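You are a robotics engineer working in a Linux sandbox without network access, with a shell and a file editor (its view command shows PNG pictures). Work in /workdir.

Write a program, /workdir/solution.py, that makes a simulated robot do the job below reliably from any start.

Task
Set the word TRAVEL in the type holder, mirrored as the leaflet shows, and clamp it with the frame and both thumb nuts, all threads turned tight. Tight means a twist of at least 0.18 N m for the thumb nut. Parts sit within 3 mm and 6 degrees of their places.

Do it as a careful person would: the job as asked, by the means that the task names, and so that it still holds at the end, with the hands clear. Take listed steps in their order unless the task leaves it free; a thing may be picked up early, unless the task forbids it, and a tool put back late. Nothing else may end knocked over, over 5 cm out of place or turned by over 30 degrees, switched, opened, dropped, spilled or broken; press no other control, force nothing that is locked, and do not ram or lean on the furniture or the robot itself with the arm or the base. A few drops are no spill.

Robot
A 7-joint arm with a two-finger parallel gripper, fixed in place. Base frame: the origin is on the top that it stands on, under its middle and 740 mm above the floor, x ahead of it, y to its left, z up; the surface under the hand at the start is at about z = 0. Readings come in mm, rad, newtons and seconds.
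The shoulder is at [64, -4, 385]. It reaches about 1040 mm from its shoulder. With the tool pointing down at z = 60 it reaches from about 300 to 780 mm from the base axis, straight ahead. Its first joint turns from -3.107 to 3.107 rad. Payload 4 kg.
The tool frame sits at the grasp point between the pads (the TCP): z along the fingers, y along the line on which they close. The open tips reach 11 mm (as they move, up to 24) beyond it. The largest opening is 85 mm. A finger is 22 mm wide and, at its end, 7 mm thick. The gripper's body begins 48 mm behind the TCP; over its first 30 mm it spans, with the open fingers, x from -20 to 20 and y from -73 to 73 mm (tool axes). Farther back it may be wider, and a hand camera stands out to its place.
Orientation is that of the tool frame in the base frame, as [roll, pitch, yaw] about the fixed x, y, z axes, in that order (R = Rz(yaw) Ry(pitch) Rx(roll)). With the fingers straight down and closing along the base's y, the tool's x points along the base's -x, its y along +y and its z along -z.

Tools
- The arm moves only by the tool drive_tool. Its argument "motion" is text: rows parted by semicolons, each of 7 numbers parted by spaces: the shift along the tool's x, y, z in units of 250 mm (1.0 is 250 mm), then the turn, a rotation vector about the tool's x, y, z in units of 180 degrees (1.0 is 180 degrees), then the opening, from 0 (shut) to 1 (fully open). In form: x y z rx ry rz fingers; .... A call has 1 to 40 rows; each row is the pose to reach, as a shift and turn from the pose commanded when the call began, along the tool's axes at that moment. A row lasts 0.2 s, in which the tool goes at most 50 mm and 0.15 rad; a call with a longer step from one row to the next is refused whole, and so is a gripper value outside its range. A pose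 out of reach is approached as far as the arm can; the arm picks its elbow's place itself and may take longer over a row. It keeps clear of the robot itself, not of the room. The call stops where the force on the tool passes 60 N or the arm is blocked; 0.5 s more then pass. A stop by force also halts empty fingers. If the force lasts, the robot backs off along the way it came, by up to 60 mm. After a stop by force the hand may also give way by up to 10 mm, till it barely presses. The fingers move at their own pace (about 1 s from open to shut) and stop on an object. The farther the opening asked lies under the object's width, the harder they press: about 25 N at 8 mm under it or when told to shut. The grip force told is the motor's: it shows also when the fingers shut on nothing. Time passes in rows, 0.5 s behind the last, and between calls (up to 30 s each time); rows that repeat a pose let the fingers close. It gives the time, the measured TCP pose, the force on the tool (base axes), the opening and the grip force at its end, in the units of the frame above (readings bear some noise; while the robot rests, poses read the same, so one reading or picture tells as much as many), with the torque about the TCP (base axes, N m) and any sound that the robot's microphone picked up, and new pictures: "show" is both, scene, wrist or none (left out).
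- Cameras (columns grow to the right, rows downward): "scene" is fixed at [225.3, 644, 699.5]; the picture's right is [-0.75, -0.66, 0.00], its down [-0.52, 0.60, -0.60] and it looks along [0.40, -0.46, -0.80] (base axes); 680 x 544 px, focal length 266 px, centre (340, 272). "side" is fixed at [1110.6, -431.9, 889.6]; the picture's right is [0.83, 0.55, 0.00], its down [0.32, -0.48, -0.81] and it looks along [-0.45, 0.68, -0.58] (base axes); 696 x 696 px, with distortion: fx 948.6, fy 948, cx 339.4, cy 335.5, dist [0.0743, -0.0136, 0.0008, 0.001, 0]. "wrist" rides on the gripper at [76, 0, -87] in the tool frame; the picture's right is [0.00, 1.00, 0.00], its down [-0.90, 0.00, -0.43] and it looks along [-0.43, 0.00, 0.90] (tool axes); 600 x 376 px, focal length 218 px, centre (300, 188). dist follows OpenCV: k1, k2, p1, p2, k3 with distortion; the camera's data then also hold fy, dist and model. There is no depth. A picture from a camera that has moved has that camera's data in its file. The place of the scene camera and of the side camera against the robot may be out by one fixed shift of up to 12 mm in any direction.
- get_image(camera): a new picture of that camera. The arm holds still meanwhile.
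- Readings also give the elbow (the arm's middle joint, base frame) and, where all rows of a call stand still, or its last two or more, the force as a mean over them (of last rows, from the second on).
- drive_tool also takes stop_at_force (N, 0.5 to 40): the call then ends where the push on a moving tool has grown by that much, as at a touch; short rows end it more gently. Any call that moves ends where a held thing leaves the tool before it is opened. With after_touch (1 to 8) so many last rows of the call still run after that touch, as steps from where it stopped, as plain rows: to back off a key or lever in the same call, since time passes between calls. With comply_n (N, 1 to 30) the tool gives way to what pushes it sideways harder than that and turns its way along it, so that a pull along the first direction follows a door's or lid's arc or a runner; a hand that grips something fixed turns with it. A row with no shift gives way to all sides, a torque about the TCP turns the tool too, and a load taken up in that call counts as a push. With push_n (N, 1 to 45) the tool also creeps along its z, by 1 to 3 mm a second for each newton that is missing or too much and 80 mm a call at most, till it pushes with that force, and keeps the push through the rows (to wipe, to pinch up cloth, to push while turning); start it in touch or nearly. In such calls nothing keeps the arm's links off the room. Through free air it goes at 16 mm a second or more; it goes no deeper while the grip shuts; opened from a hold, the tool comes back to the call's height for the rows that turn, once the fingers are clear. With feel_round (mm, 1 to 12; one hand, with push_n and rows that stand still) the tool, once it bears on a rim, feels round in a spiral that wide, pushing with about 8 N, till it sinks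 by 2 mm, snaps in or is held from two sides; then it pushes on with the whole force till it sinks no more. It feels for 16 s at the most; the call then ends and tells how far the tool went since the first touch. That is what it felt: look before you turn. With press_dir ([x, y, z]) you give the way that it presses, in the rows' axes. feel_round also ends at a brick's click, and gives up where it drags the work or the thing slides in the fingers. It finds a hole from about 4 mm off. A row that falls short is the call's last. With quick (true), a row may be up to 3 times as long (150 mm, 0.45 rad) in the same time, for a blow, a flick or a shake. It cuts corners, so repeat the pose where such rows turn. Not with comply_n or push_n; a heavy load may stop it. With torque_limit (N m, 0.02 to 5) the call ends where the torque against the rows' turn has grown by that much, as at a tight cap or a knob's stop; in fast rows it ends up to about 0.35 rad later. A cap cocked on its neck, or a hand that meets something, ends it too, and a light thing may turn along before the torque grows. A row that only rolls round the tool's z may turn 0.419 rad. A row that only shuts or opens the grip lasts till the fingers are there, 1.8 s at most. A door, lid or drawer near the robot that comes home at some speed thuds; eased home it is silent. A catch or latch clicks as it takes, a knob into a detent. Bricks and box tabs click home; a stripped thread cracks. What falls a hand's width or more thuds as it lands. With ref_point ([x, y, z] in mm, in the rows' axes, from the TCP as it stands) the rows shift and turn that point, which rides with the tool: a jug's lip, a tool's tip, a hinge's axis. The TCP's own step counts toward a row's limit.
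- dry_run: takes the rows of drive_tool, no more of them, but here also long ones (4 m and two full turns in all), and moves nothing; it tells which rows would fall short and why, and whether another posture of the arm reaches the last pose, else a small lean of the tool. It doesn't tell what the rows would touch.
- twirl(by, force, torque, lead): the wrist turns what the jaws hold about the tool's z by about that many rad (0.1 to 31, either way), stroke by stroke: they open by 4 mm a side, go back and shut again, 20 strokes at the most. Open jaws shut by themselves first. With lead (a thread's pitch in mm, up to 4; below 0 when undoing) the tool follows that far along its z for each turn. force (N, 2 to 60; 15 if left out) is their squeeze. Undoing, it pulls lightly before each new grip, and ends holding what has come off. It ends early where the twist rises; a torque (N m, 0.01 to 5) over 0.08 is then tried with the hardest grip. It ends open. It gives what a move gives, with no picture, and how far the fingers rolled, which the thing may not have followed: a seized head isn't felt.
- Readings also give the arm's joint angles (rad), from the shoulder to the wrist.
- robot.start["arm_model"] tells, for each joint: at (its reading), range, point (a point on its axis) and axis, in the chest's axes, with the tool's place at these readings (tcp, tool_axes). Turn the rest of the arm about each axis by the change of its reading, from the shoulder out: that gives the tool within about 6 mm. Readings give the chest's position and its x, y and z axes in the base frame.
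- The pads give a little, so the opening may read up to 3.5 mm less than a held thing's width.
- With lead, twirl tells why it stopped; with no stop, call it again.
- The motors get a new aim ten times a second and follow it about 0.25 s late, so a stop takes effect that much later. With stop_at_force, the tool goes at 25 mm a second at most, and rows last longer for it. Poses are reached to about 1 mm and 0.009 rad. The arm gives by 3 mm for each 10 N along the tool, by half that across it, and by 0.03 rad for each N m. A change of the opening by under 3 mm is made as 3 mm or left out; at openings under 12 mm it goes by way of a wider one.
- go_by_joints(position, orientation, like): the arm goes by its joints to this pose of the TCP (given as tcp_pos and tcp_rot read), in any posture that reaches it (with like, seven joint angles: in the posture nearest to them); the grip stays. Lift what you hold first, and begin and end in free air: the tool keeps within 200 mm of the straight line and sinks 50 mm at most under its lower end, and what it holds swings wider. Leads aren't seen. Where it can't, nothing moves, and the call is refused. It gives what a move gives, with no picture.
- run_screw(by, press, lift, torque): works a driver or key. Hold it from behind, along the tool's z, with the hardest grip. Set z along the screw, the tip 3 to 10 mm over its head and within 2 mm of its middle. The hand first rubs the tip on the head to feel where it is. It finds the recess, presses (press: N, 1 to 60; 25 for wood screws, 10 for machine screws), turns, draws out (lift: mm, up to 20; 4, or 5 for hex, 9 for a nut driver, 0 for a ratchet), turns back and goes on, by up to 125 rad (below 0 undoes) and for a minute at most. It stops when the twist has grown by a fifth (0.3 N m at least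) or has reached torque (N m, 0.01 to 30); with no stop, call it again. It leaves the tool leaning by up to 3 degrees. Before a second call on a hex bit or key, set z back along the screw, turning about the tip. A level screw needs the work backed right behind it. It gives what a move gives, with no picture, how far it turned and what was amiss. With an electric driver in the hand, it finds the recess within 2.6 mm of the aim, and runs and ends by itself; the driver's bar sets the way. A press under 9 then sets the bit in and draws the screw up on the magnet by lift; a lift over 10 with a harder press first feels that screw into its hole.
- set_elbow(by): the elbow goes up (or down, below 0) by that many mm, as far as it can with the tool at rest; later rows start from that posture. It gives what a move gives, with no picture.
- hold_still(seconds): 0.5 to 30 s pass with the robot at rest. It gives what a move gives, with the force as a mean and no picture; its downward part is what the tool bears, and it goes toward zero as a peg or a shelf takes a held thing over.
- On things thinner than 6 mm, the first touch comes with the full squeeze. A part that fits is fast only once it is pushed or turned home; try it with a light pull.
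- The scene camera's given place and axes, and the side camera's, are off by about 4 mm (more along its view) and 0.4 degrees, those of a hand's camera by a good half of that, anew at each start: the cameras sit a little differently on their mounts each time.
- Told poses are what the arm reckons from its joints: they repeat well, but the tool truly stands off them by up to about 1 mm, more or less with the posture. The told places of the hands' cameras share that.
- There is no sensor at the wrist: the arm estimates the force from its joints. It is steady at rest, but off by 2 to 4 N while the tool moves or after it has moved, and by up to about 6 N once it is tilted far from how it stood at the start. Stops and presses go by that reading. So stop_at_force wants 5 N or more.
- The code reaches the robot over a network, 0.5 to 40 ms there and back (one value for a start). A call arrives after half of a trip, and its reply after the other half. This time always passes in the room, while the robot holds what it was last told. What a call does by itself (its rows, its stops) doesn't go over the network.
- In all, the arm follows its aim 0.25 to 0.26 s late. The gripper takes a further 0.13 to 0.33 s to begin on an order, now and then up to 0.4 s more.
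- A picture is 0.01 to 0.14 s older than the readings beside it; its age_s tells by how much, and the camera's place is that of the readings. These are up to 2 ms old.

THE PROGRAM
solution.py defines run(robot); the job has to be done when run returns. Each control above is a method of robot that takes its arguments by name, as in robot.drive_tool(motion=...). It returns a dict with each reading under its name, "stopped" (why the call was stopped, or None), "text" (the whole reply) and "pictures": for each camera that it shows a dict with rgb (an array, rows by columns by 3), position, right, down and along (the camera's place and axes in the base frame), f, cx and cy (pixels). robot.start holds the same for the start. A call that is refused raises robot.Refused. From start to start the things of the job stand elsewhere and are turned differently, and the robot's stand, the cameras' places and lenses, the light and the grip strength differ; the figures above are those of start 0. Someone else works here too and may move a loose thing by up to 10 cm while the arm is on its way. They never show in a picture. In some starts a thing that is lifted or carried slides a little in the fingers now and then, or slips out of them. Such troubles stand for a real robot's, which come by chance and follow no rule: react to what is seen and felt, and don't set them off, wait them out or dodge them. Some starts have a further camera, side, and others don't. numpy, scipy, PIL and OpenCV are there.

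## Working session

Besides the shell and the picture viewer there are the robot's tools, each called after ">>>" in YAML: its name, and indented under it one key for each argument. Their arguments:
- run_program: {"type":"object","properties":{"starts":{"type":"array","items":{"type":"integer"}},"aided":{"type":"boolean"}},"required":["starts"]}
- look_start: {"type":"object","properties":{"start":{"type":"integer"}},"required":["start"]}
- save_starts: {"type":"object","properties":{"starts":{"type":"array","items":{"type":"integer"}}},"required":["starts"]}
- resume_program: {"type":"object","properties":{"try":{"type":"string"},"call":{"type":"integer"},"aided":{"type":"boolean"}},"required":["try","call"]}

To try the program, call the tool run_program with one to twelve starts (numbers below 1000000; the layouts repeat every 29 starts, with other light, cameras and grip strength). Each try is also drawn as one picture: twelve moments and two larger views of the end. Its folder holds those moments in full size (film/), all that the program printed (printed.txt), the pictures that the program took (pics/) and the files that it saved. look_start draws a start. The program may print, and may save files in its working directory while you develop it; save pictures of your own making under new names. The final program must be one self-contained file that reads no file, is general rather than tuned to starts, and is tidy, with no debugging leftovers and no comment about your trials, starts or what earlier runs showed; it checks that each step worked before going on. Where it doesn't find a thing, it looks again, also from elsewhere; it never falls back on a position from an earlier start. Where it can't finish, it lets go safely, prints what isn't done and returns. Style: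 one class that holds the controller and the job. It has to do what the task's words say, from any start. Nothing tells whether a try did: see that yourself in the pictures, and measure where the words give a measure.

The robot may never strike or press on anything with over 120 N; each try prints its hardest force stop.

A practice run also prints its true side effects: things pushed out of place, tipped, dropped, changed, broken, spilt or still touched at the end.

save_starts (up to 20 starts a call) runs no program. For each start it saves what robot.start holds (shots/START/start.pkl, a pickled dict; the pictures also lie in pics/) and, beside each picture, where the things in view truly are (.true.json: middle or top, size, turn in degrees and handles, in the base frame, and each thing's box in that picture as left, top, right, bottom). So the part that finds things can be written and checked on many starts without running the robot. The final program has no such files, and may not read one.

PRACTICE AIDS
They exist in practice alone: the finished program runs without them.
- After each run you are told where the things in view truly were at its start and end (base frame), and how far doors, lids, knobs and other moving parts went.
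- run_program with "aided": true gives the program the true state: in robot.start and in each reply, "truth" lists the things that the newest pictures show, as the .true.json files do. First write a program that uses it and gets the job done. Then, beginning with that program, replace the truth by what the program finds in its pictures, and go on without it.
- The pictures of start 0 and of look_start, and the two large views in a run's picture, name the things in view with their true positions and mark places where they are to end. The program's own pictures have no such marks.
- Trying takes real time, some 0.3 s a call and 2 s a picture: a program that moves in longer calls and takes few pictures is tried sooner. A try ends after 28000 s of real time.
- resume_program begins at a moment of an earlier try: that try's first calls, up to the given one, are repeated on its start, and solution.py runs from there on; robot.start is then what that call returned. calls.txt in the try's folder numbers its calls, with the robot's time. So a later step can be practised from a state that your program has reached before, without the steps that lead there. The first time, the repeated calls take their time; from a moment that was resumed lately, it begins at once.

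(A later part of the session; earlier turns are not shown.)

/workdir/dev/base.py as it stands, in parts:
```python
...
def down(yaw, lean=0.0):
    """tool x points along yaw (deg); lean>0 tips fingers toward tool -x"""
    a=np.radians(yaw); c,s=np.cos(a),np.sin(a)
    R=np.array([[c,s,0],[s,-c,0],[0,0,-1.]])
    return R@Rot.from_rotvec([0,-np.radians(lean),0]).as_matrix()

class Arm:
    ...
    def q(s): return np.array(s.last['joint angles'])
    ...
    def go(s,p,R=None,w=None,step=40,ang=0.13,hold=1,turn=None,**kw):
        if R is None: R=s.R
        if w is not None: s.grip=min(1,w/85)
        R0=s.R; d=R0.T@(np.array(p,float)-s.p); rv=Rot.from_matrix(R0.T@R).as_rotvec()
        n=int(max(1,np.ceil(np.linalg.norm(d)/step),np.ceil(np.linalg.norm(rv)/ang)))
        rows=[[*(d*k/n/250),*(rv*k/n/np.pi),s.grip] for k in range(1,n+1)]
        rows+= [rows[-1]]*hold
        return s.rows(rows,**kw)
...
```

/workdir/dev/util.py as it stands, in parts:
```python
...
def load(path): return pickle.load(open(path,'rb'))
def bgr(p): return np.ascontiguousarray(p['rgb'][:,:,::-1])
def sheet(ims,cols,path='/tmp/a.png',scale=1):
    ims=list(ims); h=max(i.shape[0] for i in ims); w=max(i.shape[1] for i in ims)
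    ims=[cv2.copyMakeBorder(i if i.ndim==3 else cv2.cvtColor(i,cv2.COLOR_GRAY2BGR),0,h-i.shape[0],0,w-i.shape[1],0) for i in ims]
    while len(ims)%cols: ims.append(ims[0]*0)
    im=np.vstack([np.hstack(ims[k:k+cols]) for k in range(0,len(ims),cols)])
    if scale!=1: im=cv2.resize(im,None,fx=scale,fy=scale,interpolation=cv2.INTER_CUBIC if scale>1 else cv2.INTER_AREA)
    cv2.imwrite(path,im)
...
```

View /tmp/a.png

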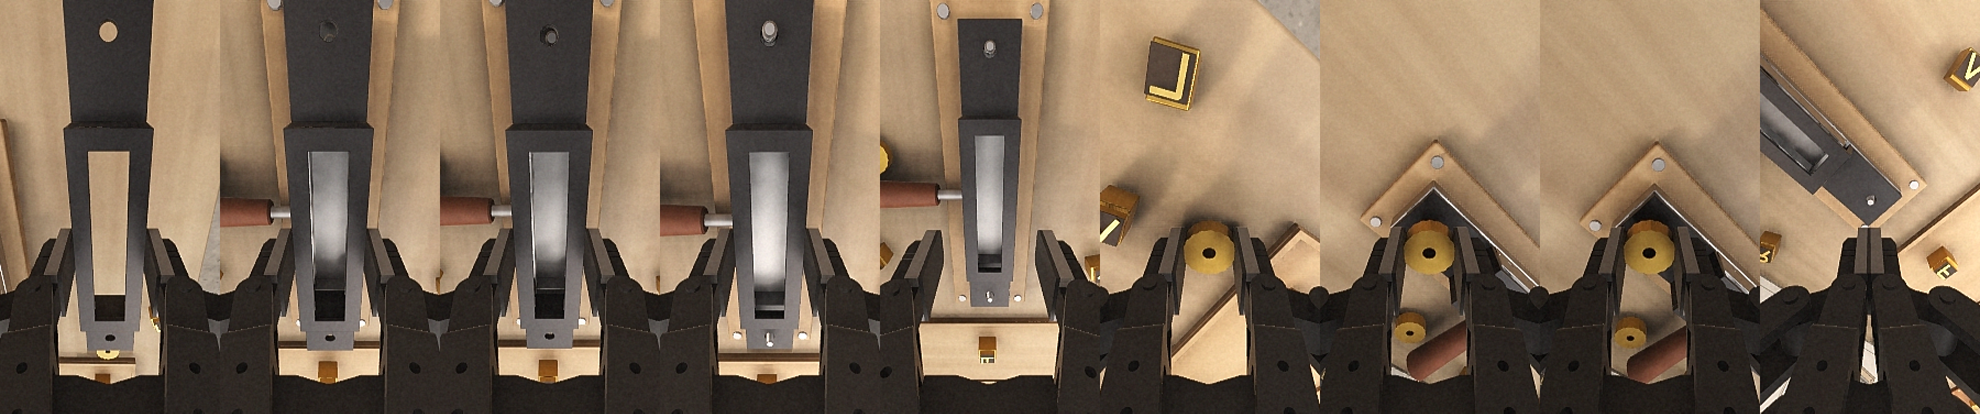

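```bash
cd /workdir
grep -n twirl runs/008_start1/calls.txt
cat > dev/e5.py <<'E'
def run(robot):
    a=Arm(robot)
    def nut():
        r=robot.get_image(camera='side'); T=r['truth']; T=T['things'] if isinstance(T,dict) else T
        return [(t['centre'][2],t['yaw']) for t in T if 'nut' in t['name'] and t['centre'][0]>600]
    def rel(tag):
        l=a.last; print(tag,l['t'],l['tcp_pos'][2],'M',l['moment'][2],'F',l['wrist_force'][2],'w',l['gripper_width'],l['gripper_force'],'yaw',round(np.degrees(l['tcp_rot'][2]),1),l['joint angles'][6],(l['stopped'] or '')[:60],nut(),[x for x in l['text'].split('\n') if 'sound' in x or 'crack' in x or 'rolled' in x])
    rel('start')
    a.last=robot.twirl(by=25,force=15,torque=0.05,lead=1.0); rel('twirl .05')
    a.last=robot.twirl(by=25,force=15,torque=0.05,lead=1.0); rel('twirl .05')
    for tq in (.1,.2,.3,.45,.6,.8,1.1,1.5):
        a.last=robot.twirl(by=6,force=15,torque=tq,lead=1.0); rel(f'twirl {tq}')
E
cat dev/base.py dev/e5.py > solution.py
```

```text
43:43 108.8 s twirl
45:45 169.1 s twirl
47:47 223.9 s twirl
61:61 239.7 s twirl
```

>>> resume_program:
  try: "008_start1"
  call: 45
  aided: true

```text
start 1: the program ran to its end; ended at 483 s after 21 calls; force stops 0; side effects: none; picture: runs/009_start1/film.png
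truly, at the start (base frame, mm): letter t sort middle [382.0, -415.0, 12.0], turned -76.0 degrees; letter r sort middle [445.0, -47.0, 12.0], turned 71.0 degrees; letter a sort middle [291.0, -244.0, 12.0], turned 40.0 degrees; letter v sort middle [586.0, -205.0, 12.0], turned -123.0 degrees; letter e sort middle [466.0, -397.0, 8.0], turned 76.0 degrees; letter l sort middle [638.0, -247.0, 12.0], turned -114.0 degrees; clamp frame middle [702.0, -104.0, 13.0], turned 46.0 degrees; thumb nut middle [560.0, -246.0, 7.0], turned 75.0 degrees; thumb nut middle [525.0, 9.0, 7.0], turned 114.0 degrees; letter f sort middle [432.0, -207.0, 18.0], turned 45.0 degrees; letter k sort middle [511.0, -286.0, 18.0], turned 45.0 degrees; type board middle [435.0, -244.0, 5.0], turned 45.0 degrees; leaflet middle [354.0, 53.0, 133.0], turned 47.0 degrees; knobbed cover middle [191.0, -283.0, 9.0], turned -135.0 degrees
truly, at the end (base frame, mm): letter t sort middle [382.0, -415.0, 12.0], turned -76.0 degrees; letter r sort middle [445.0, -47.0, 12.0], turned 71.0 degrees; letter a sort middle [291.0, -244.0, 12.0], turned 40.0 degrees; letter v sort middle [586.0, -205.0, 12.0], turned -123.0 degrees; letter e sort middle [466.0, -397.0, 8.0], turned 76.0 degrees; letter l sort middle [638.0, -247.0, 12.0], turned -114.0 degrees; clamp frame middle [568.0, -75.0, 37.0], turned 45.0 degrees; thumb nut middle [636.0, -7.0, 36.0], turned 66.0 degrees; thumb nut middle [525.0, 9.0, 7.0], turned 114.0 degrees; leaflet middle [354.0, 53.0, 133.0], turned 47.0 degrees; letter f sort middle [432.0, -207.0, 18.0], turned 45.0 degrees; letter k sort middle [511.0, -286.0, 18.0], turned 45.0 degrees; type board middle [435.0, -244.0, 5.0], turned 45.0 degrees
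start 169.1 60.5 M 0.13 F 0.7 w 38.5 0.1 yaw 169.2 -2.733  [(37.0, -112.0)] ['fingers rolled: 12.566']
twirl .05 230.6 58.6 M 0.17 F 1.6 w 38.5 0.1 yaw -109.1 -1.504 the twist at the wrist rose to the torque asked for [(36.0, 87.0)] ['fingers rolled: 8.901']
twirl .05 242.8 58.4 M 0.16 F -0.8 w 38.5 0.1 yaw -109.0 -1.504 the twist at the wrist rose to the torque asked for [(36.0, 86.0)] ['fingers rolled: 0.0']
twirl 0.1 254.7 58.4 M 0.1 F -0.1 w 38.5 0.0 yaw -108.9 -1.503 the twist at the wrist rose to the torque asked for [(36.0, 85.0)] ['fingers rolled: 0.0']
twirl 0.2 266.8 58.2 M 0.11 F -0.7 w 38.5 0.2 yaw -111.8 -1.545 the twist at the wrist rose to the torque asked for [(36.0, 83.0)] ['fingers rolled: 0.035']
twirl 0.3 278.9 58.0 M 0.14 F -0.4 w 38.5 0.1 yaw -115.6 -1.595 the twist at the wrist rose to the torque asked for [(36.0, 79.0)] ['fingers rolled: 0.017']
twirl 0.45 337.7 57.7 M 0.07 F 0.4 w 38.5 0.1 yaw -38.0 -0.52 the twist at the wrist rose to the torque asked for [(36.0, 72.0)] ['fingers rolled: 4.59']
twirl 0.6 378.8 57.6 M 0.06 F 0.0 w 38.8 0.1 yaw -136.9 -1.906 it turns too hard, or the strokes slip, at about 0.54 N m [(36.0, 71.0)] ['fingers rolled: 4.555']
twirl 0.8 415.5 58.0 M -0.04 F -1.4 w 38.5 0.1 yaw -119.8 -1.655  [(36.0, 69.0)] ['fingers rolled: 6.004']
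twirl 1.1 450.3 58.0 M 0.19 F -0.1 w 38.5 0.2 yaw -103.1 -1.405  [(36.0, 68.0)] ['fingers rolled: 6.004']
twirl 1.5 483.2 58.3 M 0.17 F 0.0 w 38.8 0.0 yaw -85.5 -1.157  [(36.0, 66.0)] ['fingers rolled: 6.004']
```

```bash
cd /workdir
cat > dev/e6.py <<'E'
import json
def wrap(a): return (a+180)%360-180
def run(robot):
    a=Arm(robot); T={}; tags=[]
    def upd(r):
        t=r['truth']; t=t['things'] if isinstance(t,dict) else t
        for x in t: T[(x['name'],tuple(np.round(np.array(x['centre'][:2])/25))) if 'nut' in x['name'] or 'divider' in x['name'] else x['name']]=x
    def snap(tag,info=None):
        r=robot.get_image(camera='wrist'); upd(r); p=r['pictures']['wrist']
        tags.append(dict(tag=tag,info=info,tcp=a.last['tcp_pos'],rot=a.last['tcp_rot'],q=a.last['joint angles']))
    upd(robot.start)
    az=lambda p:np.degrees(np.arctan2(p[1],p[0]-60))
    def goto(p,yaw,lean=0):
        p=np.array(p,float); p0=a.p; R0=a.R
        y0=np.degrees(np.arctan2(-0+R0[0,1],-R0[1,1])); l0=np.degrees(np.arcsin(R0[2,0]))
        s0=wrap(y0-az(p0))
        if abs(s0)>100 and s0*a.q[6]<0: s0-=360*np.sign(s0)
        s1=wrap(yaw-az(p)); d=az(p)+s1-az(p0)-s0
        n=int(np.ceil(abs(d)/150)) or 1
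        for k in range(1,n+1): a.go(p0+(p-p0)*k/n,down(y0+d*k/n,-(l0+(lean-l0)*k/n)),step=45,hold=1)
    def cam_at(c,yaw,lean=0):
        R=down(yaw,-lean); p=np.array(c,float)-R@[75.5,0,-87.4]
        for k in range(40):
            W=p-309.5*R[:,2]-[60,0,385]; d=np.linalg.norm(W)
            if d>715: p[:2]-=8*W[:2]/np.linalg.norm(W[:2])
            elif d<265 or np.linalg.norm(W[:2])<200: p[:2]+=8*W[:2]/np.linalg.norm(W[:2])
        goto(p,yaw,lean)
    a0=az(a.p); a.go([*a.p[:2],340])
    for d in (0,-45 if a0>0 else 45):
        t=np.radians(a0+d); goto([60+500*np.cos(t),500*np.sin(t),330],a0+d,12); snap('overview')
    b=T['type board']
    best=None
    for yaw in (0,45,90):
        if abs(b['yaw']-yaw)<22: hy=yaw
    u=np.array([np.cos(np.radians(hy)),np.sin(np.radians(hy)),0]); v=np.array([-u[1],u[0],0]); Z=np.array([0,0,1.])
    c=np.array(b['centre'])*[1,1,0]
    cands={90:[(455,500),(455,400)],45:[(569.2,-73.6),(604.5,-38.2),(639.9,-2.9),(533.8,-108.9),(675.2,32.5),(392.4,527.5)],0:[(450,-455)]}[hy]
    H=min((np.array([*x,0.]) for x in cands),key=lambda h:np.linalg.norm(h-215*u-25*v-c))
    cam_at(H-40*v+420*Z,hy-90,0); snap('leaflet')
    cam_at(H-200*u-40*v+420*Z,hy-90,0); snap('leaflet')
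    for x in (-380,-210,-40,130):
        cam_at(H+x*u-90*v+290*Z,hy-90,10); snap('survey')
    for dy in (0,-90,-180):
        R=down(hy+dy); goto(H+110*Z-R[:,0]*25,hy+dy); snap('calib')
    lf=T['leaflet']; ln=np.array([np.sin(np.radians(lf['yaw'])),-np.cos(np.radians(lf['yaw'])),0])
    things=[t for t in T.values() if any(k in t['name'] for k in('sort','nut','frame','knob'))]
    things.sort(key=lambda t:-np.array(t['centre'])@u)
    for t in things:
        c=np.array(t['centre'])*[1,1,0]; r=np.hypot(c[0]-60,c[1]); d=(c-lf['centre'])@ln-96; s=(c-lf['centre'])@u
        if d<0 and s>-300: continue
        if 'knob' in t['name'] and r<260: continue
        yaw,lean=(az(c),min(30,(r-700)/6)) if r>720 else ((hy-90,0) if r>330 else (az(c),0))
        z=230 if 'frame' in t['name'] else 155; ex=down(yaw)[:,0]
        if abs(s+210)<150 and d<90: a.go([*a.p[:2],max(a.p[2],80)]); goto(c+ln*120+Z*80,yaw,0)
        for k in (15,65):
            cam_at(c+ex*(k+(30 if d<70 else 0))+z*Z,yaw,lean); snap('close',t)
    json.dump(dict(tags=tags,things=list(T.values()),H=[*H[:2],hy]),open('meta.json','w'))
E
cat dev/base.py dev/e6.py > solution.py
```

```text
(no output)
```

>>> run_program:
  starts: [0,17,28]
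  aided: true

```text
start 0: the program ran to its end; ended at 72 s after 74 calls; force stops 0; side effects: none; picture: runs/010_start0/film.png
truly, at the start (base frame, mm): letter t sort middle [399.0, 274.0, 18.0], turned 42.0 degrees; letter r sort middle [326.0, 181.0, 12.0], turned -38.0 degrees; letter a sort middle [417.0, 318.0, 18.0], turned 148.0 degrees; letter v sort middle [620.0, 317.0, 12.0], turned 46.0 degrees; letter e sort middle [494.0, 155.0, 12.0], turned -124.0 degrees; letter l sort middle [609.0, 396.0, 12.0], turned -117.0 degrees; clamp frame middle [570.0, 569.0, 13.0], turned -89.0 degrees; thumb nut middle [581.0, 745.0, 7.0], turned 125.0 degrees; thumb nut middle [537.0, 384.0, 7.0], turned -149.0 degrees; knobbed cover middle [335.0, 85.0, 9.0], turned -90.0 degrees; long divider middle [275.0, -5.0, 19.0], turned 0.0 degrees; cross divider middle [275.0, -45.0, 19.0], turned 0.0 degrees; cross divider middle [275.0, -85.0, 19.0], turned 0.0 degrees; divider rest middle [275.0, -65.0, 7.0], turned -90.0 degrees; cross divider middle [275.0, -125.0, 19.0], turned 0.0 degrees; type board middle [480.0, 285.0, 5.0], turned 90.0 degrees
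truly, at the end (base frame, mm): letter t sort middle [399.0, 274.0, 18.0], turned 42.0 degrees; letter r sort middle [326.0, 181.0, 12.0], turned -38.0 degrees; letter a sort middle [417.0, 318.0, 18.0], turned 148.0 degrees; letter v sort middle [620.0, 317.0, 12.0], turned 46.0 degrees; letter e sort middle [494.0, 155.0, 12.0], turned -124.0 degrees; letter l sort middle [609.0, 396.0, 12.0], turned -117.0 degrees; clamp frame middle [570.0, 569.0, 13.0], turned -89.0 degrees; thumb nut middle [581.0, 745.0, 7.0], turned 125.0 degrees; thumb nut middle [537.0, 384.0, 7.0], turned -149.0 degrees; knobbed cover middle [335.0, 85.0, 9.0], turned -90.0 degrees; stud box middle [255.0, 85.0, 10.0], turned -90.0 degrees; long divider middle [275.0, -5.0, 19.0], turned 0.0 degrees; cross divider middle [275.0, -45.0, 19.0], turned 0.0 degrees; divider rest middle [275.0, -65.0, 7.0], turned -90.0 degrees; cufflink pad middle [175.0, 85.0, 13.0], turned -90.0 degrees; cross divider middle [275.0, -85.0, 19.0], turned 0.0 degrees

start 17: the program ran to its end; ended at 69 s after 75 calls; force stops 0; side effects: none; picture: runs/010_start17/film.png
truly, at the start (base frame, mm): letter t sort middle [664.0, -237.0, 12.0], turned 7.0 degrees; letter r sort middle [368.0, -177.0, 8.0], turned -163.0 degrees; letter a sort middle [503.0, 39.0, 12.0], turned -19.0 degrees; letter v sort middle [592.0, -162.0, 12.0], turned -129.0 degrees; letter e sort middle [501.0, -52.0, 12.0], turned -112.0 degrees; letter l sort middle [543.0, -337.0, 8.0], turned 125.0 degrees; clamp frame middle [751.0, -78.0, 13.0], turned 44.0 degrees; thumb nut middle [854.0, 169.0, 7.0], turned -25.0 degrees; thumb nut middle [850.0, 67.0, 7.0], turned 159.0 degrees; letter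 k sort middle [554.0, -237.0, 18.0], turned 40.0 degrees; type board middle [482.0, -187.0, 5.0], turned 40.0 degrees; letter f sort middle [482.0, -151.0, 18.0], turned 40.0 degrees; knobbed cover middle [262.0, -212.0, 9.0], turned -135.0 degrees
truly, at the end (base frame, mm): letter t sort middle [664.0, -237.0, 12.0], turned 7.0 degrees; letter r sort middle [368.0, -177.0, 8.0], turned -163.0 degrees; letter a sort middle [503.0, 39.0, 12.0], turned -19.0 degrees; letter v sort middle [592.0, -162.0, 12.0], turned -129.0 degrees; letter e sort middle [501.0, -52.0, 12.0], turned -112.0 degrees; letter l sort middle [543.0, -337.0, 8.0], turned 125.0 degrees; clamp frame middle [751.0, -78.0, 13.0], turned 44.0 degrees; thumb nut middle [854.0, 169.0, 7.0], turned -25.0 degrees; thumb nut middle [850.0, 67.0, 7.0], turned 159.0 degrees; knobbed cover middle [262.0, -212.0, 9.0], turned -135.0 degrees; stud box middle [205.0, -156.0, 10.0], turned -135.0 degrees; long divider middle [156.0, -233.0, 19.0], turned -45.0 degrees; cross divider middle [127.0, -262.0, 19.0], turned -45.0 degrees; divider rest middle [113.0, -276.0, 7.0], turned -135.0 degrees; cufflink pad middle [148.0, -99.0, 13.0], turned -135.0 degrees; cross divider middle [99.0, -290.0, 19.0], turned -45.0 degrees

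start 28: the program ran to its end; ended at 61 s after 67 calls; force stops 0; side effects: none; picture: runs/010_start28/film.png
truly, at the start (base frame, mm): letter t sort middle [387.0, -641.0, 12.0], turned -92.0 degrees; letter r sort middle [366.0, -525.0, 12.0], turned -142.0 degrees; letter a sort middle [172.0, -214.0, 12.0], turned 45.0 degrees; letter v sort middle [410.0, -387.0, 12.0], turned -177.0 degrees; letter e sort middle [80.0, -389.0, 12.0], turned 135.0 degrees; letter l sort middle [346.0, -611.0, 12.0], turned -72.0 degrees; clamp frame middle [565.0, -602.0, 13.0], turned -4.0 degrees; thumb nut middle [517.0, -330.0, 7.0], turned -135.0 degrees; thumb nut middle [486.0, -528.0, 7.0], turned 86.0 degrees; knobbed cover middle [35.0, -335.0, 9.0], turned -180.0 degrees; long divider middle [-55.0, -275.0, 19.0], turned -90.0 degrees; cross divider middle [-95.0, -275.0, 19.0], turned -90.0 degrees; cross divider middle [-135.0, -275.0, 19.0], turned -90.0 degrees; divider rest middle [-115.0, -275.0, 7.0], turned -180.0 degrees; stud box middle [35.0, -255.0, 10.0], turned -180.0 degrees; cross divider middle [-175.0, -275.0, 19.0], turned -90.0 degrees
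truly, at the end (base frame, mm): letter t sort middle [387.0, -641.0, 12.0], turned -92.0 degrees; letter r sort middle [366.0, -525.0, 12.0], turned -142.0 degrees; letter a sort middle [172.0, -214.0, 12.0], turned 45.0 degrees; letter v sort middle [410.0, -387.0, 12.0], turned -177.0 degrees; letter e sort middle [80.0, -389.0, 12.0], turned 135.0 degrees; letter l sort middle [346.0, -611.0, 12.0], turned -72.0 degrees; clamp frame middle [565.0, -602.0, 13.0], turned -4.0 degrees; thumb nut middle [517.0, -330.0, 7.0], turned -135.0 degrees; thumb nut middle [486.0, -528.0, 7.0], turned 86.0 degrees; knobbed cover middle [35.0, -335.0, 9.0], turned -180.0 degrees; stud box middle [35.0, -255.0, 10.0], turned -180.0 degrees; long divider middle [-55.0, -275.0, 19.0], turned -90.0 degrees; cross divider middle [-95.0, -275.0, 19.0], turned -90.0 degrees; divider rest middle [-115.0, -275.0, 7.0], turned -180.0 degrees; cufflink pad middle [35.0, -175.0, 13.0], turned -180.0 degrees; cross divider middle [-135.0, -275.0, 19.0], turned -90.0 degrees
```

```bash
cd /workdir; ls runs
```

```text
003_start17
004_start1
005_start1
006_start1
007_start1
008_start1
009_start1
010_start0
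010_start17
010_start28
```

>>> run_program:
  starts: [2,4,5,11,23,43,21,8,7]
  aided: true

```text
start 2: the program ran to its end; ended at 66 s after 74 calls; force stops 0; side effects: none; picture: runs/011_start2/film.png
truly, at the start (base frame, mm): letter t sort middle [402.0, -257.0, 12.0], turned 51.0 degrees; letter r sort middle [514.0, -9.0, 12.0], turned 83.0 degrees; letter a sort middle [567.0, -310.0, 12.0], turned 43.0 degrees; letter v sort middle [621.0, -189.0, 12.0], turned -51.0 degrees; letter e sort middle [493.0, -389.0, 12.0], turned 99.0 degrees; letter l sort middle [465.0, -342.0, 12.0], turned -154.0 degrees; clamp frame middle [718.0, -96.0, 13.0], turned 74.0 degrees; thumb nut middle [689.0, 188.0, 7.0], turned -151.0 degrees; thumb nut middle [605.0, 70.0, 7.0], turned 82.0 degrees; leaflet middle [369.0, 76.0, 133.0], turned 37.0 degrees; letter f sort middle [467.0, -172.0, 18.0], turned 45.0 degrees; type board middle [470.0, -209.0, 5.0], turned 45.0 degrees; letter k sort middle [547.0, -251.0, 18.0], turned 45.0 degrees
truly, at the end (base frame, mm): letter t sort middle [402.0, -257.0, 12.0], turned 51.0 degrees; letter r sort middle [514.0, -9.0, 12.0], turned 83.0 degrees; letter a sort middle [567.0, -310.0, 12.0], turned 43.0 degrees; letter v sort middle [621.0, -189.0, 12.0], turned -51.0 degrees; letter e sort middle [493.0, -389.0, 12.0], turned 99.0 degrees; letter l sort middle [465.0, -342.0, 12.0], turned -154.0 degrees; clamp frame middle [718.0, -96.0, 13.0], turned 74.0 degrees; thumb nut middle [689.0, 188.0, 7.0], turned -151.0 degrees; thumb nut middle [605.0, 70.0, 7.0], turned 82.0 degrees; knobbed cover middle [226.0, -247.0, 9.0], turned -135.0 degrees; stud box middle [170.0, -191.0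, 10.0], turned -135.0 degrees; long divider middle [120.0, -269.0, 19.0], turned -45.0 degrees; cross divider middle [92.0, -297.0, 19.0], turned -45.0 degrees; cufflink pad middle [113.0, -134.0, 13.0], turned -135.0 degrees; divider rest middle [78.0, -311.0, 7.0], turned -135.0 degrees; cross divider middle [64.0, -325.0, 19.0], turned -45.0 degrees

start 4: the program ran to its end; ended at 68 s after 73 calls; force stops 0; side effects: none; picture: runs/011_start4/film.png
truly, at the start (base frame, mm): letter t sort middle [564.0, -221.0, 12.0], turned 60.0 degrees; letter r sort middle [494.0, -405.0, 12.0], turned -53.0 degrees; letter a sort middle [426.0, -284.0, 18.0], turned 97.0 degrees; letter v sort middle [650.0, -211.0, 12.0], turned -103.0 degrees; letter e sort middle [413.0, -379.0, 12.0], turned 51.0 degrees; letter l sort middle [275.0, -179.0, 12.0], turned 135.0 degrees; clamp frame middle [744.0, -100.0, 13.0], turned 36.0 degrees; thumb nut middle [775.0, 103.0, 7.0], turned -153.0 degrees; thumb nut middle [570.0, 60.0, 7.0], turned -131.0 degrees; letter k sort middle [511.0, -286.0, 18.0], turned 45.0 degrees; type board middle [435.0, -244.0, 5.0], turned 45.0 degrees; letter f sort middle [432.0, -207.0, 18.0], turned 45.0 degrees; knobbed cover middle [191.0, -283.0, 9.0], turned -135.0 degrees; long divider middle [85.0, -304.0, 19.0], turned -45.0 degrees; stud box middle [134.0, -226.0, 10.0], turned -135.0 degrees; cross divider middle [57.0, -332.0, 19.0], turned -45.0 degrees
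truly, at the end (base frame, mm): letter t sort middle [564.0, -221.0, 12.0], turned 60.0 degrees; letter r sort middle [494.0, -405.0, 12.0], turned -53.0 degrees; letter a sort middle [426.0, -284.0, 18.0], turned 97.0 degrees; letter v sort middle [650.0, -211.0, 12.0], turned -103.0 degrees; letter e sort middle [413.0, -379.0, 12.0], turned 51.0 degrees; letter l sort middle [275.0, -179.0, 12.0], turned 135.0 degrees; clamp frame middle [744.0, -100.0, 13.0], turned 36.0 degrees; thumb nut middle [775.0, 103.0, 7.0], turned -153.0 degrees; thumb nut middle [570.0, 60.0, 7.0], turned -131.0 degrees; knobbed cover middle [191.0, -283.0, 9.0], turned -135.0 degrees; stud box middle [134.0, -226.0, 10.0], turned -135.0 degrees; long divider middle [85.0, -304.0, 19.0], turned -45.0 degrees; cross divider middle [57.0, -332.0, 19.0], turned -45.0 degrees; cufflink pad middle [78.0, -170.0, 13.0], turned -135.0 degrees; divider rest middle [42.0, -346.0, 7.0], turned -135.0 degrees; cross divider middle [28.0, -361.0, 19.0], turned -45.0 degrees

start 5: the program ran to its end; ended at 77 s after 69 calls; force stops 0; side effects: none; picture: runs/011_start5/film.png
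truly, at the start (base frame, mm): letter t sort middle [215.0, 450.0, 18.0], turned -30.0 degrees; letter r sort middle [203.0, 239.0, 12.0], turned -109.0 degrees; letter a sort middle [395.0, 431.0, 12.0], turned -161.0 degrees; letter v sort middle [275.0, 566.0, 12.0], turned 113.0 degrees; letter e sort middle [65.0, 480.0, 12.0], turned 104.0 degrees; letter l sort middle [444.0, 380.0, 12.0], turned -53.0 degrees; clamp frame middle [542.0, 519.0, 13.0], turned 14.0 degrees; thumb nut middle [664.0, 617.0, 7.0], turned -36.0 degrees; thumb nut middle [372.0, 603.0, 7.0], turned 166.0 degrees; letter f sort middle [255.0, 394.0, 18.0], turned 45.0 degrees; letter k sort middle [334.0, 315.0, 18.0], turned 45.0 degrees; type board middle [258.0, 357.0, 5.0], turned 45.0 degrees; leaflet middle [200.0, 703.0, 133.0], turned 39.0 degrees; knobbed cover middle [14.0, 318.0, 9.0], turned -135.0 degrees
truly, at the end (base frame, mm): letter t sort middle [215.0, 450.0, 18.0], turned -30.0 degrees; letter r sort middle [203.0, 239.0, 12.0], turned -109.0 degrees; letter a sort middle [395.0, 431.0, 12.0], turned -161.0 degrees; letter v sort middle [275.0, 566.0, 12.0], turned 113.0 degrees; letter e sort middle [65.0, 480.0, 12.0], turned 104.0 degrees; letter l sort middle [444.0, 380.0, 12.0], turned -53.0 degrees; clamp frame middle [542.0, 519.0, 13.0], turned 14.0 degrees; thumb nut middle [664.0, 617.0, 7.0], turned -36.0 degrees; thumb nut middle [372.0, 603.0, 7.0], turned 166.0 degrees; knobbed cover middle [14.0, 318.0, 9.0], turned -135.0 degrees; stud box middle [-42.0, 375.0, 10.0], turned -135.0 degrees; long divider middle [-92.0, 297.0, 19.0], turned -45.0 degrees; cross divider middle [-120.0, 269.0, 19.0], turned -45.0 degrees; divider rest middle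 [-134.0, 255.0, 7.0], turned -135.0 degrees; cufflink pad middle [-99.0, 431.0, 13.0], turned -135.0 degrees; cross divider middle [-148.0, 240.0, 19.0], turned -45.0 degrees

start 11: the program ran to its end; ended at 75 s after 76 calls; force stops 0; side effects: none; picture: runs/011_start11/film.png
truly, at the start (base frame, mm): letter t sort middle [464.0, 148.0, 12.0], turned 30.0 degrees; letter r sort middle [636.0, 194.0, 12.0], turned -149.0 degrees; letter a sort middle [409.0, 187.0, 12.0], turned 160.0 degrees; letter v sort middle [386.0, 386.0, 12.0], turned 143.0 degrees; letter e sort middle [366.0, 449.0, 12.0], turned -149.0 degrees; letter l sort middle [607.0, 452.0, 12.0], turned -98.0 degrees; clamp frame middle [598.0, 682.0, 13.0], turned -100.0 degrees; thumb nut middle [420.0, 710.0, 7.0], turned -11.0 degrees; thumb nut middle [381.0, 653.0, 7.0], turned 86.0 degrees; letter k sort middle [564.0, 309.0, 18.0], turned 90.0 degrees; letter f sort middle [452.0, 309.0, 18.0], turned 90.0 degrees; type board middle [480.0, 285.0, 5.0], turned 90.0 degrees; knobbed cover middle [335.0, 85.0, 9.0], turned -90.0 degrees; leaflet middle [199.0, 418.0, 133.0], turned 98.0 degrees; stud box middle [255.0, 85.0, 10.0], turned -90.0 degrees; long divider middle [275.0, -5.0, 19.0], turned 0.0 degrees
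truly, at the end (base frame, mm): letter t sort middle [464.0, 148.0, 12.0], turned 30.0 degrees; letter r sort middle [636.0, 194.0, 12.0], turned -149.0 degrees; letter a sort middle [409.0, 187.0, 12.0], turned 160.0 degrees; letter v sort middle [386.0, 386.0, 12.0], turned 143.0 degrees; letter e sort middle [366.0, 449.0, 12.0], turned -149.0 degrees; letter l sort middle [607.0, 452.0, 12.0], turned -98.0 degrees; clamp frame middle [598.0, 682.0, 13.0], turned -100.0 degrees; thumb nut middle [420.0, 710.0, 7.0], turned -11.0 degrees; thumb nut middle [347.0, 702.0, 7.0], turned 86.0 degrees; knobbed cover middle [335.0, 85.0, 9.0], turned -90.0 degrees; stud box middle [255.0, 85.0, 10.0], turned -90.0 degrees; long divider middle [275.0, -5.0, 19.0], turned 0.0 degrees; cross divider middle [275.0, -45.0, 19.0], turned 0.0 degrees; divider rest middle [275.0, -65.0, 7.0], turned -90.0 degrees; cufflink pad middle [175.0, 85.0, 13.0], turned -90.0 degrees; cross divider middle [275.0, -85.0, 19.0], turned 0.0 degrees

start 23: the program ran to its end; ended at 66 s after 68 calls; force stops 0; side effects: none; picture: runs/011_start23/film.png
truly, at the start (base frame, mm): letter t sort middle [318.0, -254.0, 12.0], turned 72.0 degrees; letter r sort middle [234.0, -149.0, 12.0], turned 142.0 degrees; letter a sort middle [439.0, -384.0, 12.0], turned -120.0 degrees; letter v sort middle [434.0, -80.0, 12.0], turned 97.0 degrees; letter e sort middle [376.0, -400.0, 12.0], turned 37.0 degrees; letter l sort middle [263.0, -191.0, 12.0], turned -1.0 degrees; clamp frame middle [667.0, -240.0, 13.0], turned -135.0 degrees; thumb nut middle [826.0, -54.0, 7.0], turned -7.0 degrees; thumb nut middle [627.0, -129.0, 7.0], turned -108.0 degrees; letter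 f sort middle [432.0, -207.0, 18.0], turned 45.0 degrees; letter k sort middle [511.0, -286.0, 18.0], turned 45.0 degrees; leaflet middle [383.0, 90.0, 133.0], turned 54.0 degrees; type board middle [435.0, -244.0, 5.0], turned 45.0 degrees
truly, at the end (base frame, mm): letter t sort middle [318.0, -254.0, 12.0], turned 72.0 degrees; letter r sort middle [234.0, -149.0, 12.0], turned 142.0 degrees; letter a sort middle [439.0, -384.0, 12.0], turned -120.0 degrees; letter v sort middle [434.0, -80.0, 12.0], turned 97.0 degrees; letter e sort middle [376.0, -400.0, 12.0], turned 37.0 degrees; letter l sort middle [263.0, -191.0, 12.0], turned -1.0 degrees; clamp frame middle [667.0, -240.0, 13.0], turned -135.0 degrees; thumb nut middle [826.0, -54.0, 7.0], turned -7.0 degrees; thumb nut middle [627.0, -129.0, 7.0], turned -108.0 degrees; knobbed cover middle [191.0, -283.0, 9.0], turned -135.0 degrees; stud box middle [134.0, -226.0, 10.0], turned -135.0 degrees; long divider middle [85.0, -304.0, 19.0], turned -45.0 degrees; cross divider middle [57.0, -332.0, 19.0], turned -45.0 degrees; divider rest middle [42.0, -346.0, 7.0], turned -135.0 degrees; cross divider middle [28.0, -361.0, 19.0], turned -45.0 degrees; cufflink pad middle [78.0, -170.0, 13.0], turned -135.0 degrees

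start 43: the program ran to its end; ended at 64 s after 72 calls; force stops 0; side effects: none; picture: runs/011_start43/film.png
truly, at the start (base frame, mm): letter t sort middle [366.0, -238.0, 12.0], turned 140.0 degrees; letter r sort middle [448.0, -55.0, 12.0], turned 0.0 degrees; letter a sort middle [585.0, -199.0, 12.0], turned 102.0 degrees; letter v sort middle [477.0, -330.0, 10.0], turned 135.0 degrees; letter e sort middle [552.0, -162.0, 12.0], turned -125.0 degrees; letter l sort middle [627.0, -114.0, 12.0], turned 59.0 degrees; clamp frame middle [689.0, -170.0, 13.0], turned 44.0 degrees; thumb nut middle [804.0, -2.0, 7.0], turned 58.0 degrees; thumb nut middle [769.0, 40.0, 7.0], turned -163.0 degrees; leaflet middle [408.0, 156.0, 133.0], turned 38.0 degrees; letter f sort middle [467.0, -172.0, 18.0], turned 45.0 degrees
truly, at the end (base frame, mm): letter t sort middle [366.0, -238.0, 12.0], turned 140.0 degrees; letter r sort middle [448.0, -55.0, 12.0], turned 0.0 degrees; letter a sort middle [585.0, -199.0, 12.0], turned 102.0 degrees; letter v sort middle [477.0, -330.0, 10.0], turned 135.0 degrees; letter e sort middle [552.0, -162.0, 12.0], turned -125.0 degrees; letter l sort middle [627.0, -114.0, 12.0], turned 59.0 degrees; clamp frame middle [689.0, -170.0, 13.0], turned 44.0 degrees; thumb nut middle [804.0, -2.0, 7.0], turned 58.0 degrees; thumb nut middle [769.0, 40.0, 7.0], turned -163.0 degrees; knobbed cover middle [226.0, -247.0, 9.0], turned -135.0 degrees; stud box middle [170.0, -191.0, 10.0], turned -135.0 degrees; long divider middle [120.0, -269.0, 19.0], turned -45.0 degrees; cross divider middle [92.0, -297.0, 19.0], turned -45.0 degrees; cufflink pad middle [113.0, -134.0, 13.0], turned -135.0 degrees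; divider rest middle [78.0, -311.0, 7.0], turned -135.0 degrees; cross divider middle [64.0, -325.0, 19.0], turned -45.0 degrees

start 21: the program ran to its end; ended at 66 s after 73 calls; force stops 0; side effects: none; picture: runs/011_start21/film.png
truly, at the start (base frame, mm): letter t sort middle [563.0, -223.0, 12.0], turned -106.0 degrees; letter r sort middle [638.0, -211.0, 12.0], turned 163.0 degrees; letter a sort middle [450.0, -377.0, 18.0], turned -177.0 degrees; letter v sort middle [479.0, -73.0, 12.0], turned -135.0 degrees; letter e sort middle [359.0, -107.0, 12.0], turned -61.0 degrees; letter l sort middle [431.0, -206.0, 18.0], turned -154.0 degrees; clamp frame middle [712.0, -78.0, 13.0], turned -98.0 degrees; thumb nut middle [657.0, 175.0, 7.0], turned 148.0 degrees; thumb nut middle [556.0, 25.0, 7.0], turned -89.0 degrees; letter k sort middle [498.0, -343.0, 18.0], turned 32.0 degrees; letter f sort middle [439.0, -248.0, 18.0], turned 32.0 degrees; type board middle [433.0, -284.0, 5.0], turned 32.0 degrees; knobbed cover middle [191.0, -283.0, 9.0], turned -135.0 degrees; stud box middle [134.0, -226.0, 10.0], turned -135.0 degrees; long divider middle [85.0, -304.0, 19.0], turned -45.0 degrees; cross divider middle [57.0, -332.0, 19.0], turned -45.0 degrees
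truly, at the end (base frame, mm): letter t sort middle [563.0, -223.0, 12.0], turned -106.0 degrees; letter r sort middle [638.0, -211.0, 12.0], turned 163.0 degrees; letter a sort middle [450.0, -377.0, 18.0], turned -177.0 degrees; letter v sort middle [479.0, -73.0, 12.0], turned -135.0 degrees; letter e sort middle [359.0, -107.0, 12.0], turned -61.0 degrees; letter l sort middle [431.0, -206.0, 18.0], turned -154.0 degrees; clamp frame middle [712.0, -78.0, 13.0], turned -98.0 degrees; thumb nut middle [657.0, 175.0, 7.0], turned 148.0 degrees; thumb nut middle [556.0, 25.0, 7.0], turned -89.0 degrees; knobbed cover middle [191.0, -283.0, 9.0], turned -135.0 degrees; stud box middle [134.0, -226.0, 10.0], turned -135.0 degrees; long divider middle [85.0, -304.0, 19.0], turned -45.0 degrees; cross divider middle [57.0, -332.0, 19.0], turned -45.0 degrees; divider rest middle [42.0, -346.0, 7.0], turned -135.0 degrees; cufflink pad middle [78.0, -170.0, 13.0], turned -135.0 degrees; cross divider middle [28.0, -361.0, 19.0], turned -45.0 degrees

start 8: the program ran to its end; ended at 71 s after 72 calls; force stops 0; side effects: none; picture: runs/011_start8/film.png
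truly, at the start (base frame, mm): letter t sort middle [744.0, -83.0, 12.0], turned -72.0 degrees; letter r sort middle [494.0, -250.0, 12.0], turned 163.0 degrees; letter a sort middle [522.0, -80.0, 18.0], turned 124.0 degrees; letter v sort middle [430.0, -130.0, 12.0], turned -57.0 degrees; letter e sort middle [568.0, 17.0, 12.0], turned 27.0 degrees; letter l sort middle [434.0, -232.0, 12.0], turned 55.0 degrees; clamp frame middle [875.0, 56.0, 13.0], turned -145.0 degrees; thumb nut middle [803.0, 158.0, 7.0], turned -151.0 degrees; thumb nut middle [666.0, 142.0, 7.0], turned -159.0 degrees; leaflet middle [470.0, 162.0, 133.0], turned 40.0 degrees; letter f sort middle [548.0, -102.0, 18.0], turned 47.0 degrees; type board middle [552.0, -139.0, 5.0], turned 47.0 degrees
truly, at the end (base frame, mm): letter t sort middle [744.0, -83.0, 12.0], turned -72.0 degrees; letter r sort middle [494.0, -250.0, 12.0], turned 163.0 degrees; letter a sort middle [522.0, -80.0, 18.0], turned 124.0 degrees; letter v sort middle [430.0, -130.0, 12.0], turned -57.0 degrees; letter e sort middle [568.0, 17.0, 12.0], turned 27.0 degrees; letter l sort middle [434.0, -232.0, 12.0], turned 55.0 degrees; clamp frame middle [875.0, 56.0, 13.0], turned -145.0 degrees; thumb nut middle [803.0, 158.0, 7.0], turned -151.0 degrees; thumb nut middle [666.0, 142.0, 7.0], turned -159.0 degrees; knobbed cover middle [297.0, -177.0, 9.0], turned -135.0 degrees; stud box middle [240.0, -120.0, 10.0], turned -135.0 degrees; long divider middle [191.0, -198.0, 19.0], turned -45.0 degrees; cross divider middle [163.0, -226.0, 19.0], turned -45.0 degrees; divider rest middle [148.0, -240.0, 7.0], turned -135.0 degrees; cufflink pad middle [184.0, -64.0, 13.0], turned -135.0 degrees; cross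 divider middle [134.0, -255.0, 19.0], turned -45.0 degrees

start 7: the program ran to its end; ended at 64 s after 71 calls; force stops 0; side effects: none; picture: runs/011_start7/film.png
truly, at the start (base frame, mm): letter t sort middle [315.0, 379.0, 12.0], turned -19.0 degrees; letter r sort middle [523.0, 82.0, 12.0], turned 136.0 degrees; letter a sort middle [573.0, 174.0, 18.0], turned -16.0 degrees; letter v sort middle [488.0, 159.0, 18.0], turned -89.0 degrees; letter e sort middle [382.0, 265.0, 12.0], turned -39.0 degrees; letter l sort middle [598.0, 69.0, 12.0], turned 43.0 degrees; clamp frame middle [627.0, 231.0, 13.0], turned 89.0 degrees; thumb nut middle [582.0, 402.0, 7.0], turned 116.0 degrees; thumb nut middle [537.0, 630.0, 7.0], turned 29.0 degrees; leaflet middle [180.0, 395.0, 133.0], turned 94.0 degrees; letter f sort middle [452.0, 209.0, 18.0], turned 90.0 degrees; type board middle [480.0, 185.0, 5.0], turned 90.0 degrees
truly, at the end (base frame, mm): letter t sort middle [315.0, 379.0, 12.0], turned -19.0 degrees; letter r sort middle [523.0, 82.0, 12.0], turned 136.0 degrees; letter a sort middle [573.0, 174.0, 18.0], turned -16.0 degrees; letter v sort middle [488.0, 159.0, 18.0], turned -89.0 degrees; letter e sort middle [382.0, 265.0, 12.0], turned -39.0 degrees; letter l sort middle [598.0, 69.0, 12.0], turned 43.0 degrees; clamp frame middle [627.0, 231.0, 13.0], turned 89.0 degrees; thumb nut middle [582.0, 402.0, 7.0], turned 116.0 degrees; thumb nut middle [537.0, 630.0, 7.0], turned 29.0 degrees; knobbed cover middle [335.0, -15.0, 9.0], turned -90.0 degrees; stud box middle [255.0, -15.0, 10.0], turned -90.0 degrees; long divider middle [275.0, -105.0, 19.0], turned 0.0 degrees; cross divider middle [275.0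, -145.0, 19.0], turned 0.0 degrees; divider rest middle [275.0, -165.0, 7.0], turned -90.0 degrees; cufflink pad middle [175.0, -15.0, 13.0], turned -90.0 degrees; cross divider middle [275.0, -185.0, 19.0], turned 0.0 degrees
```

```bash
cd /workdir; cat >> dev/util.py <<'E'
import glob,json,os
def loadpic(png):
    d=json.load(open(png[:-4]+'.json')); d={k:(np.array(v) if isinstance(v,list) else v) for k,v in d.items()}
    d['rgb']=np.ascontiguousarray(cv2.imread(png)[:,:,::-1]); d['file']=png; return d
def dataset(run):
    m=json.load(open(run+'/meta.json')); fs=sorted(glob.glob(run+'/pics/*_wrist.png'))[1:]
    for f,t in zip(fs,m['tags']): t['pic']=loadpic(f)
    return m
DATA=sorted(os.path.dirname(f) for f in glob.glob('/workdir/runs/01[01]_*/meta.json'))
E
python - <<'E'
import sys; sys.path.insert(0,'dev')
from util import *
ims=[]
for r in DATA:
    m=dataset(r); s=[t for t in m['tags'] if t['tag']=='survey']
    im=bgr(s[DATA.index(r)%3+1]['pic']); cv2.putText(im,r.split('start')[1],(10,360),0,1,(0,0,255),2); ims.append(im)
sheet(ims,3)
E
```

```text
(no output)
```

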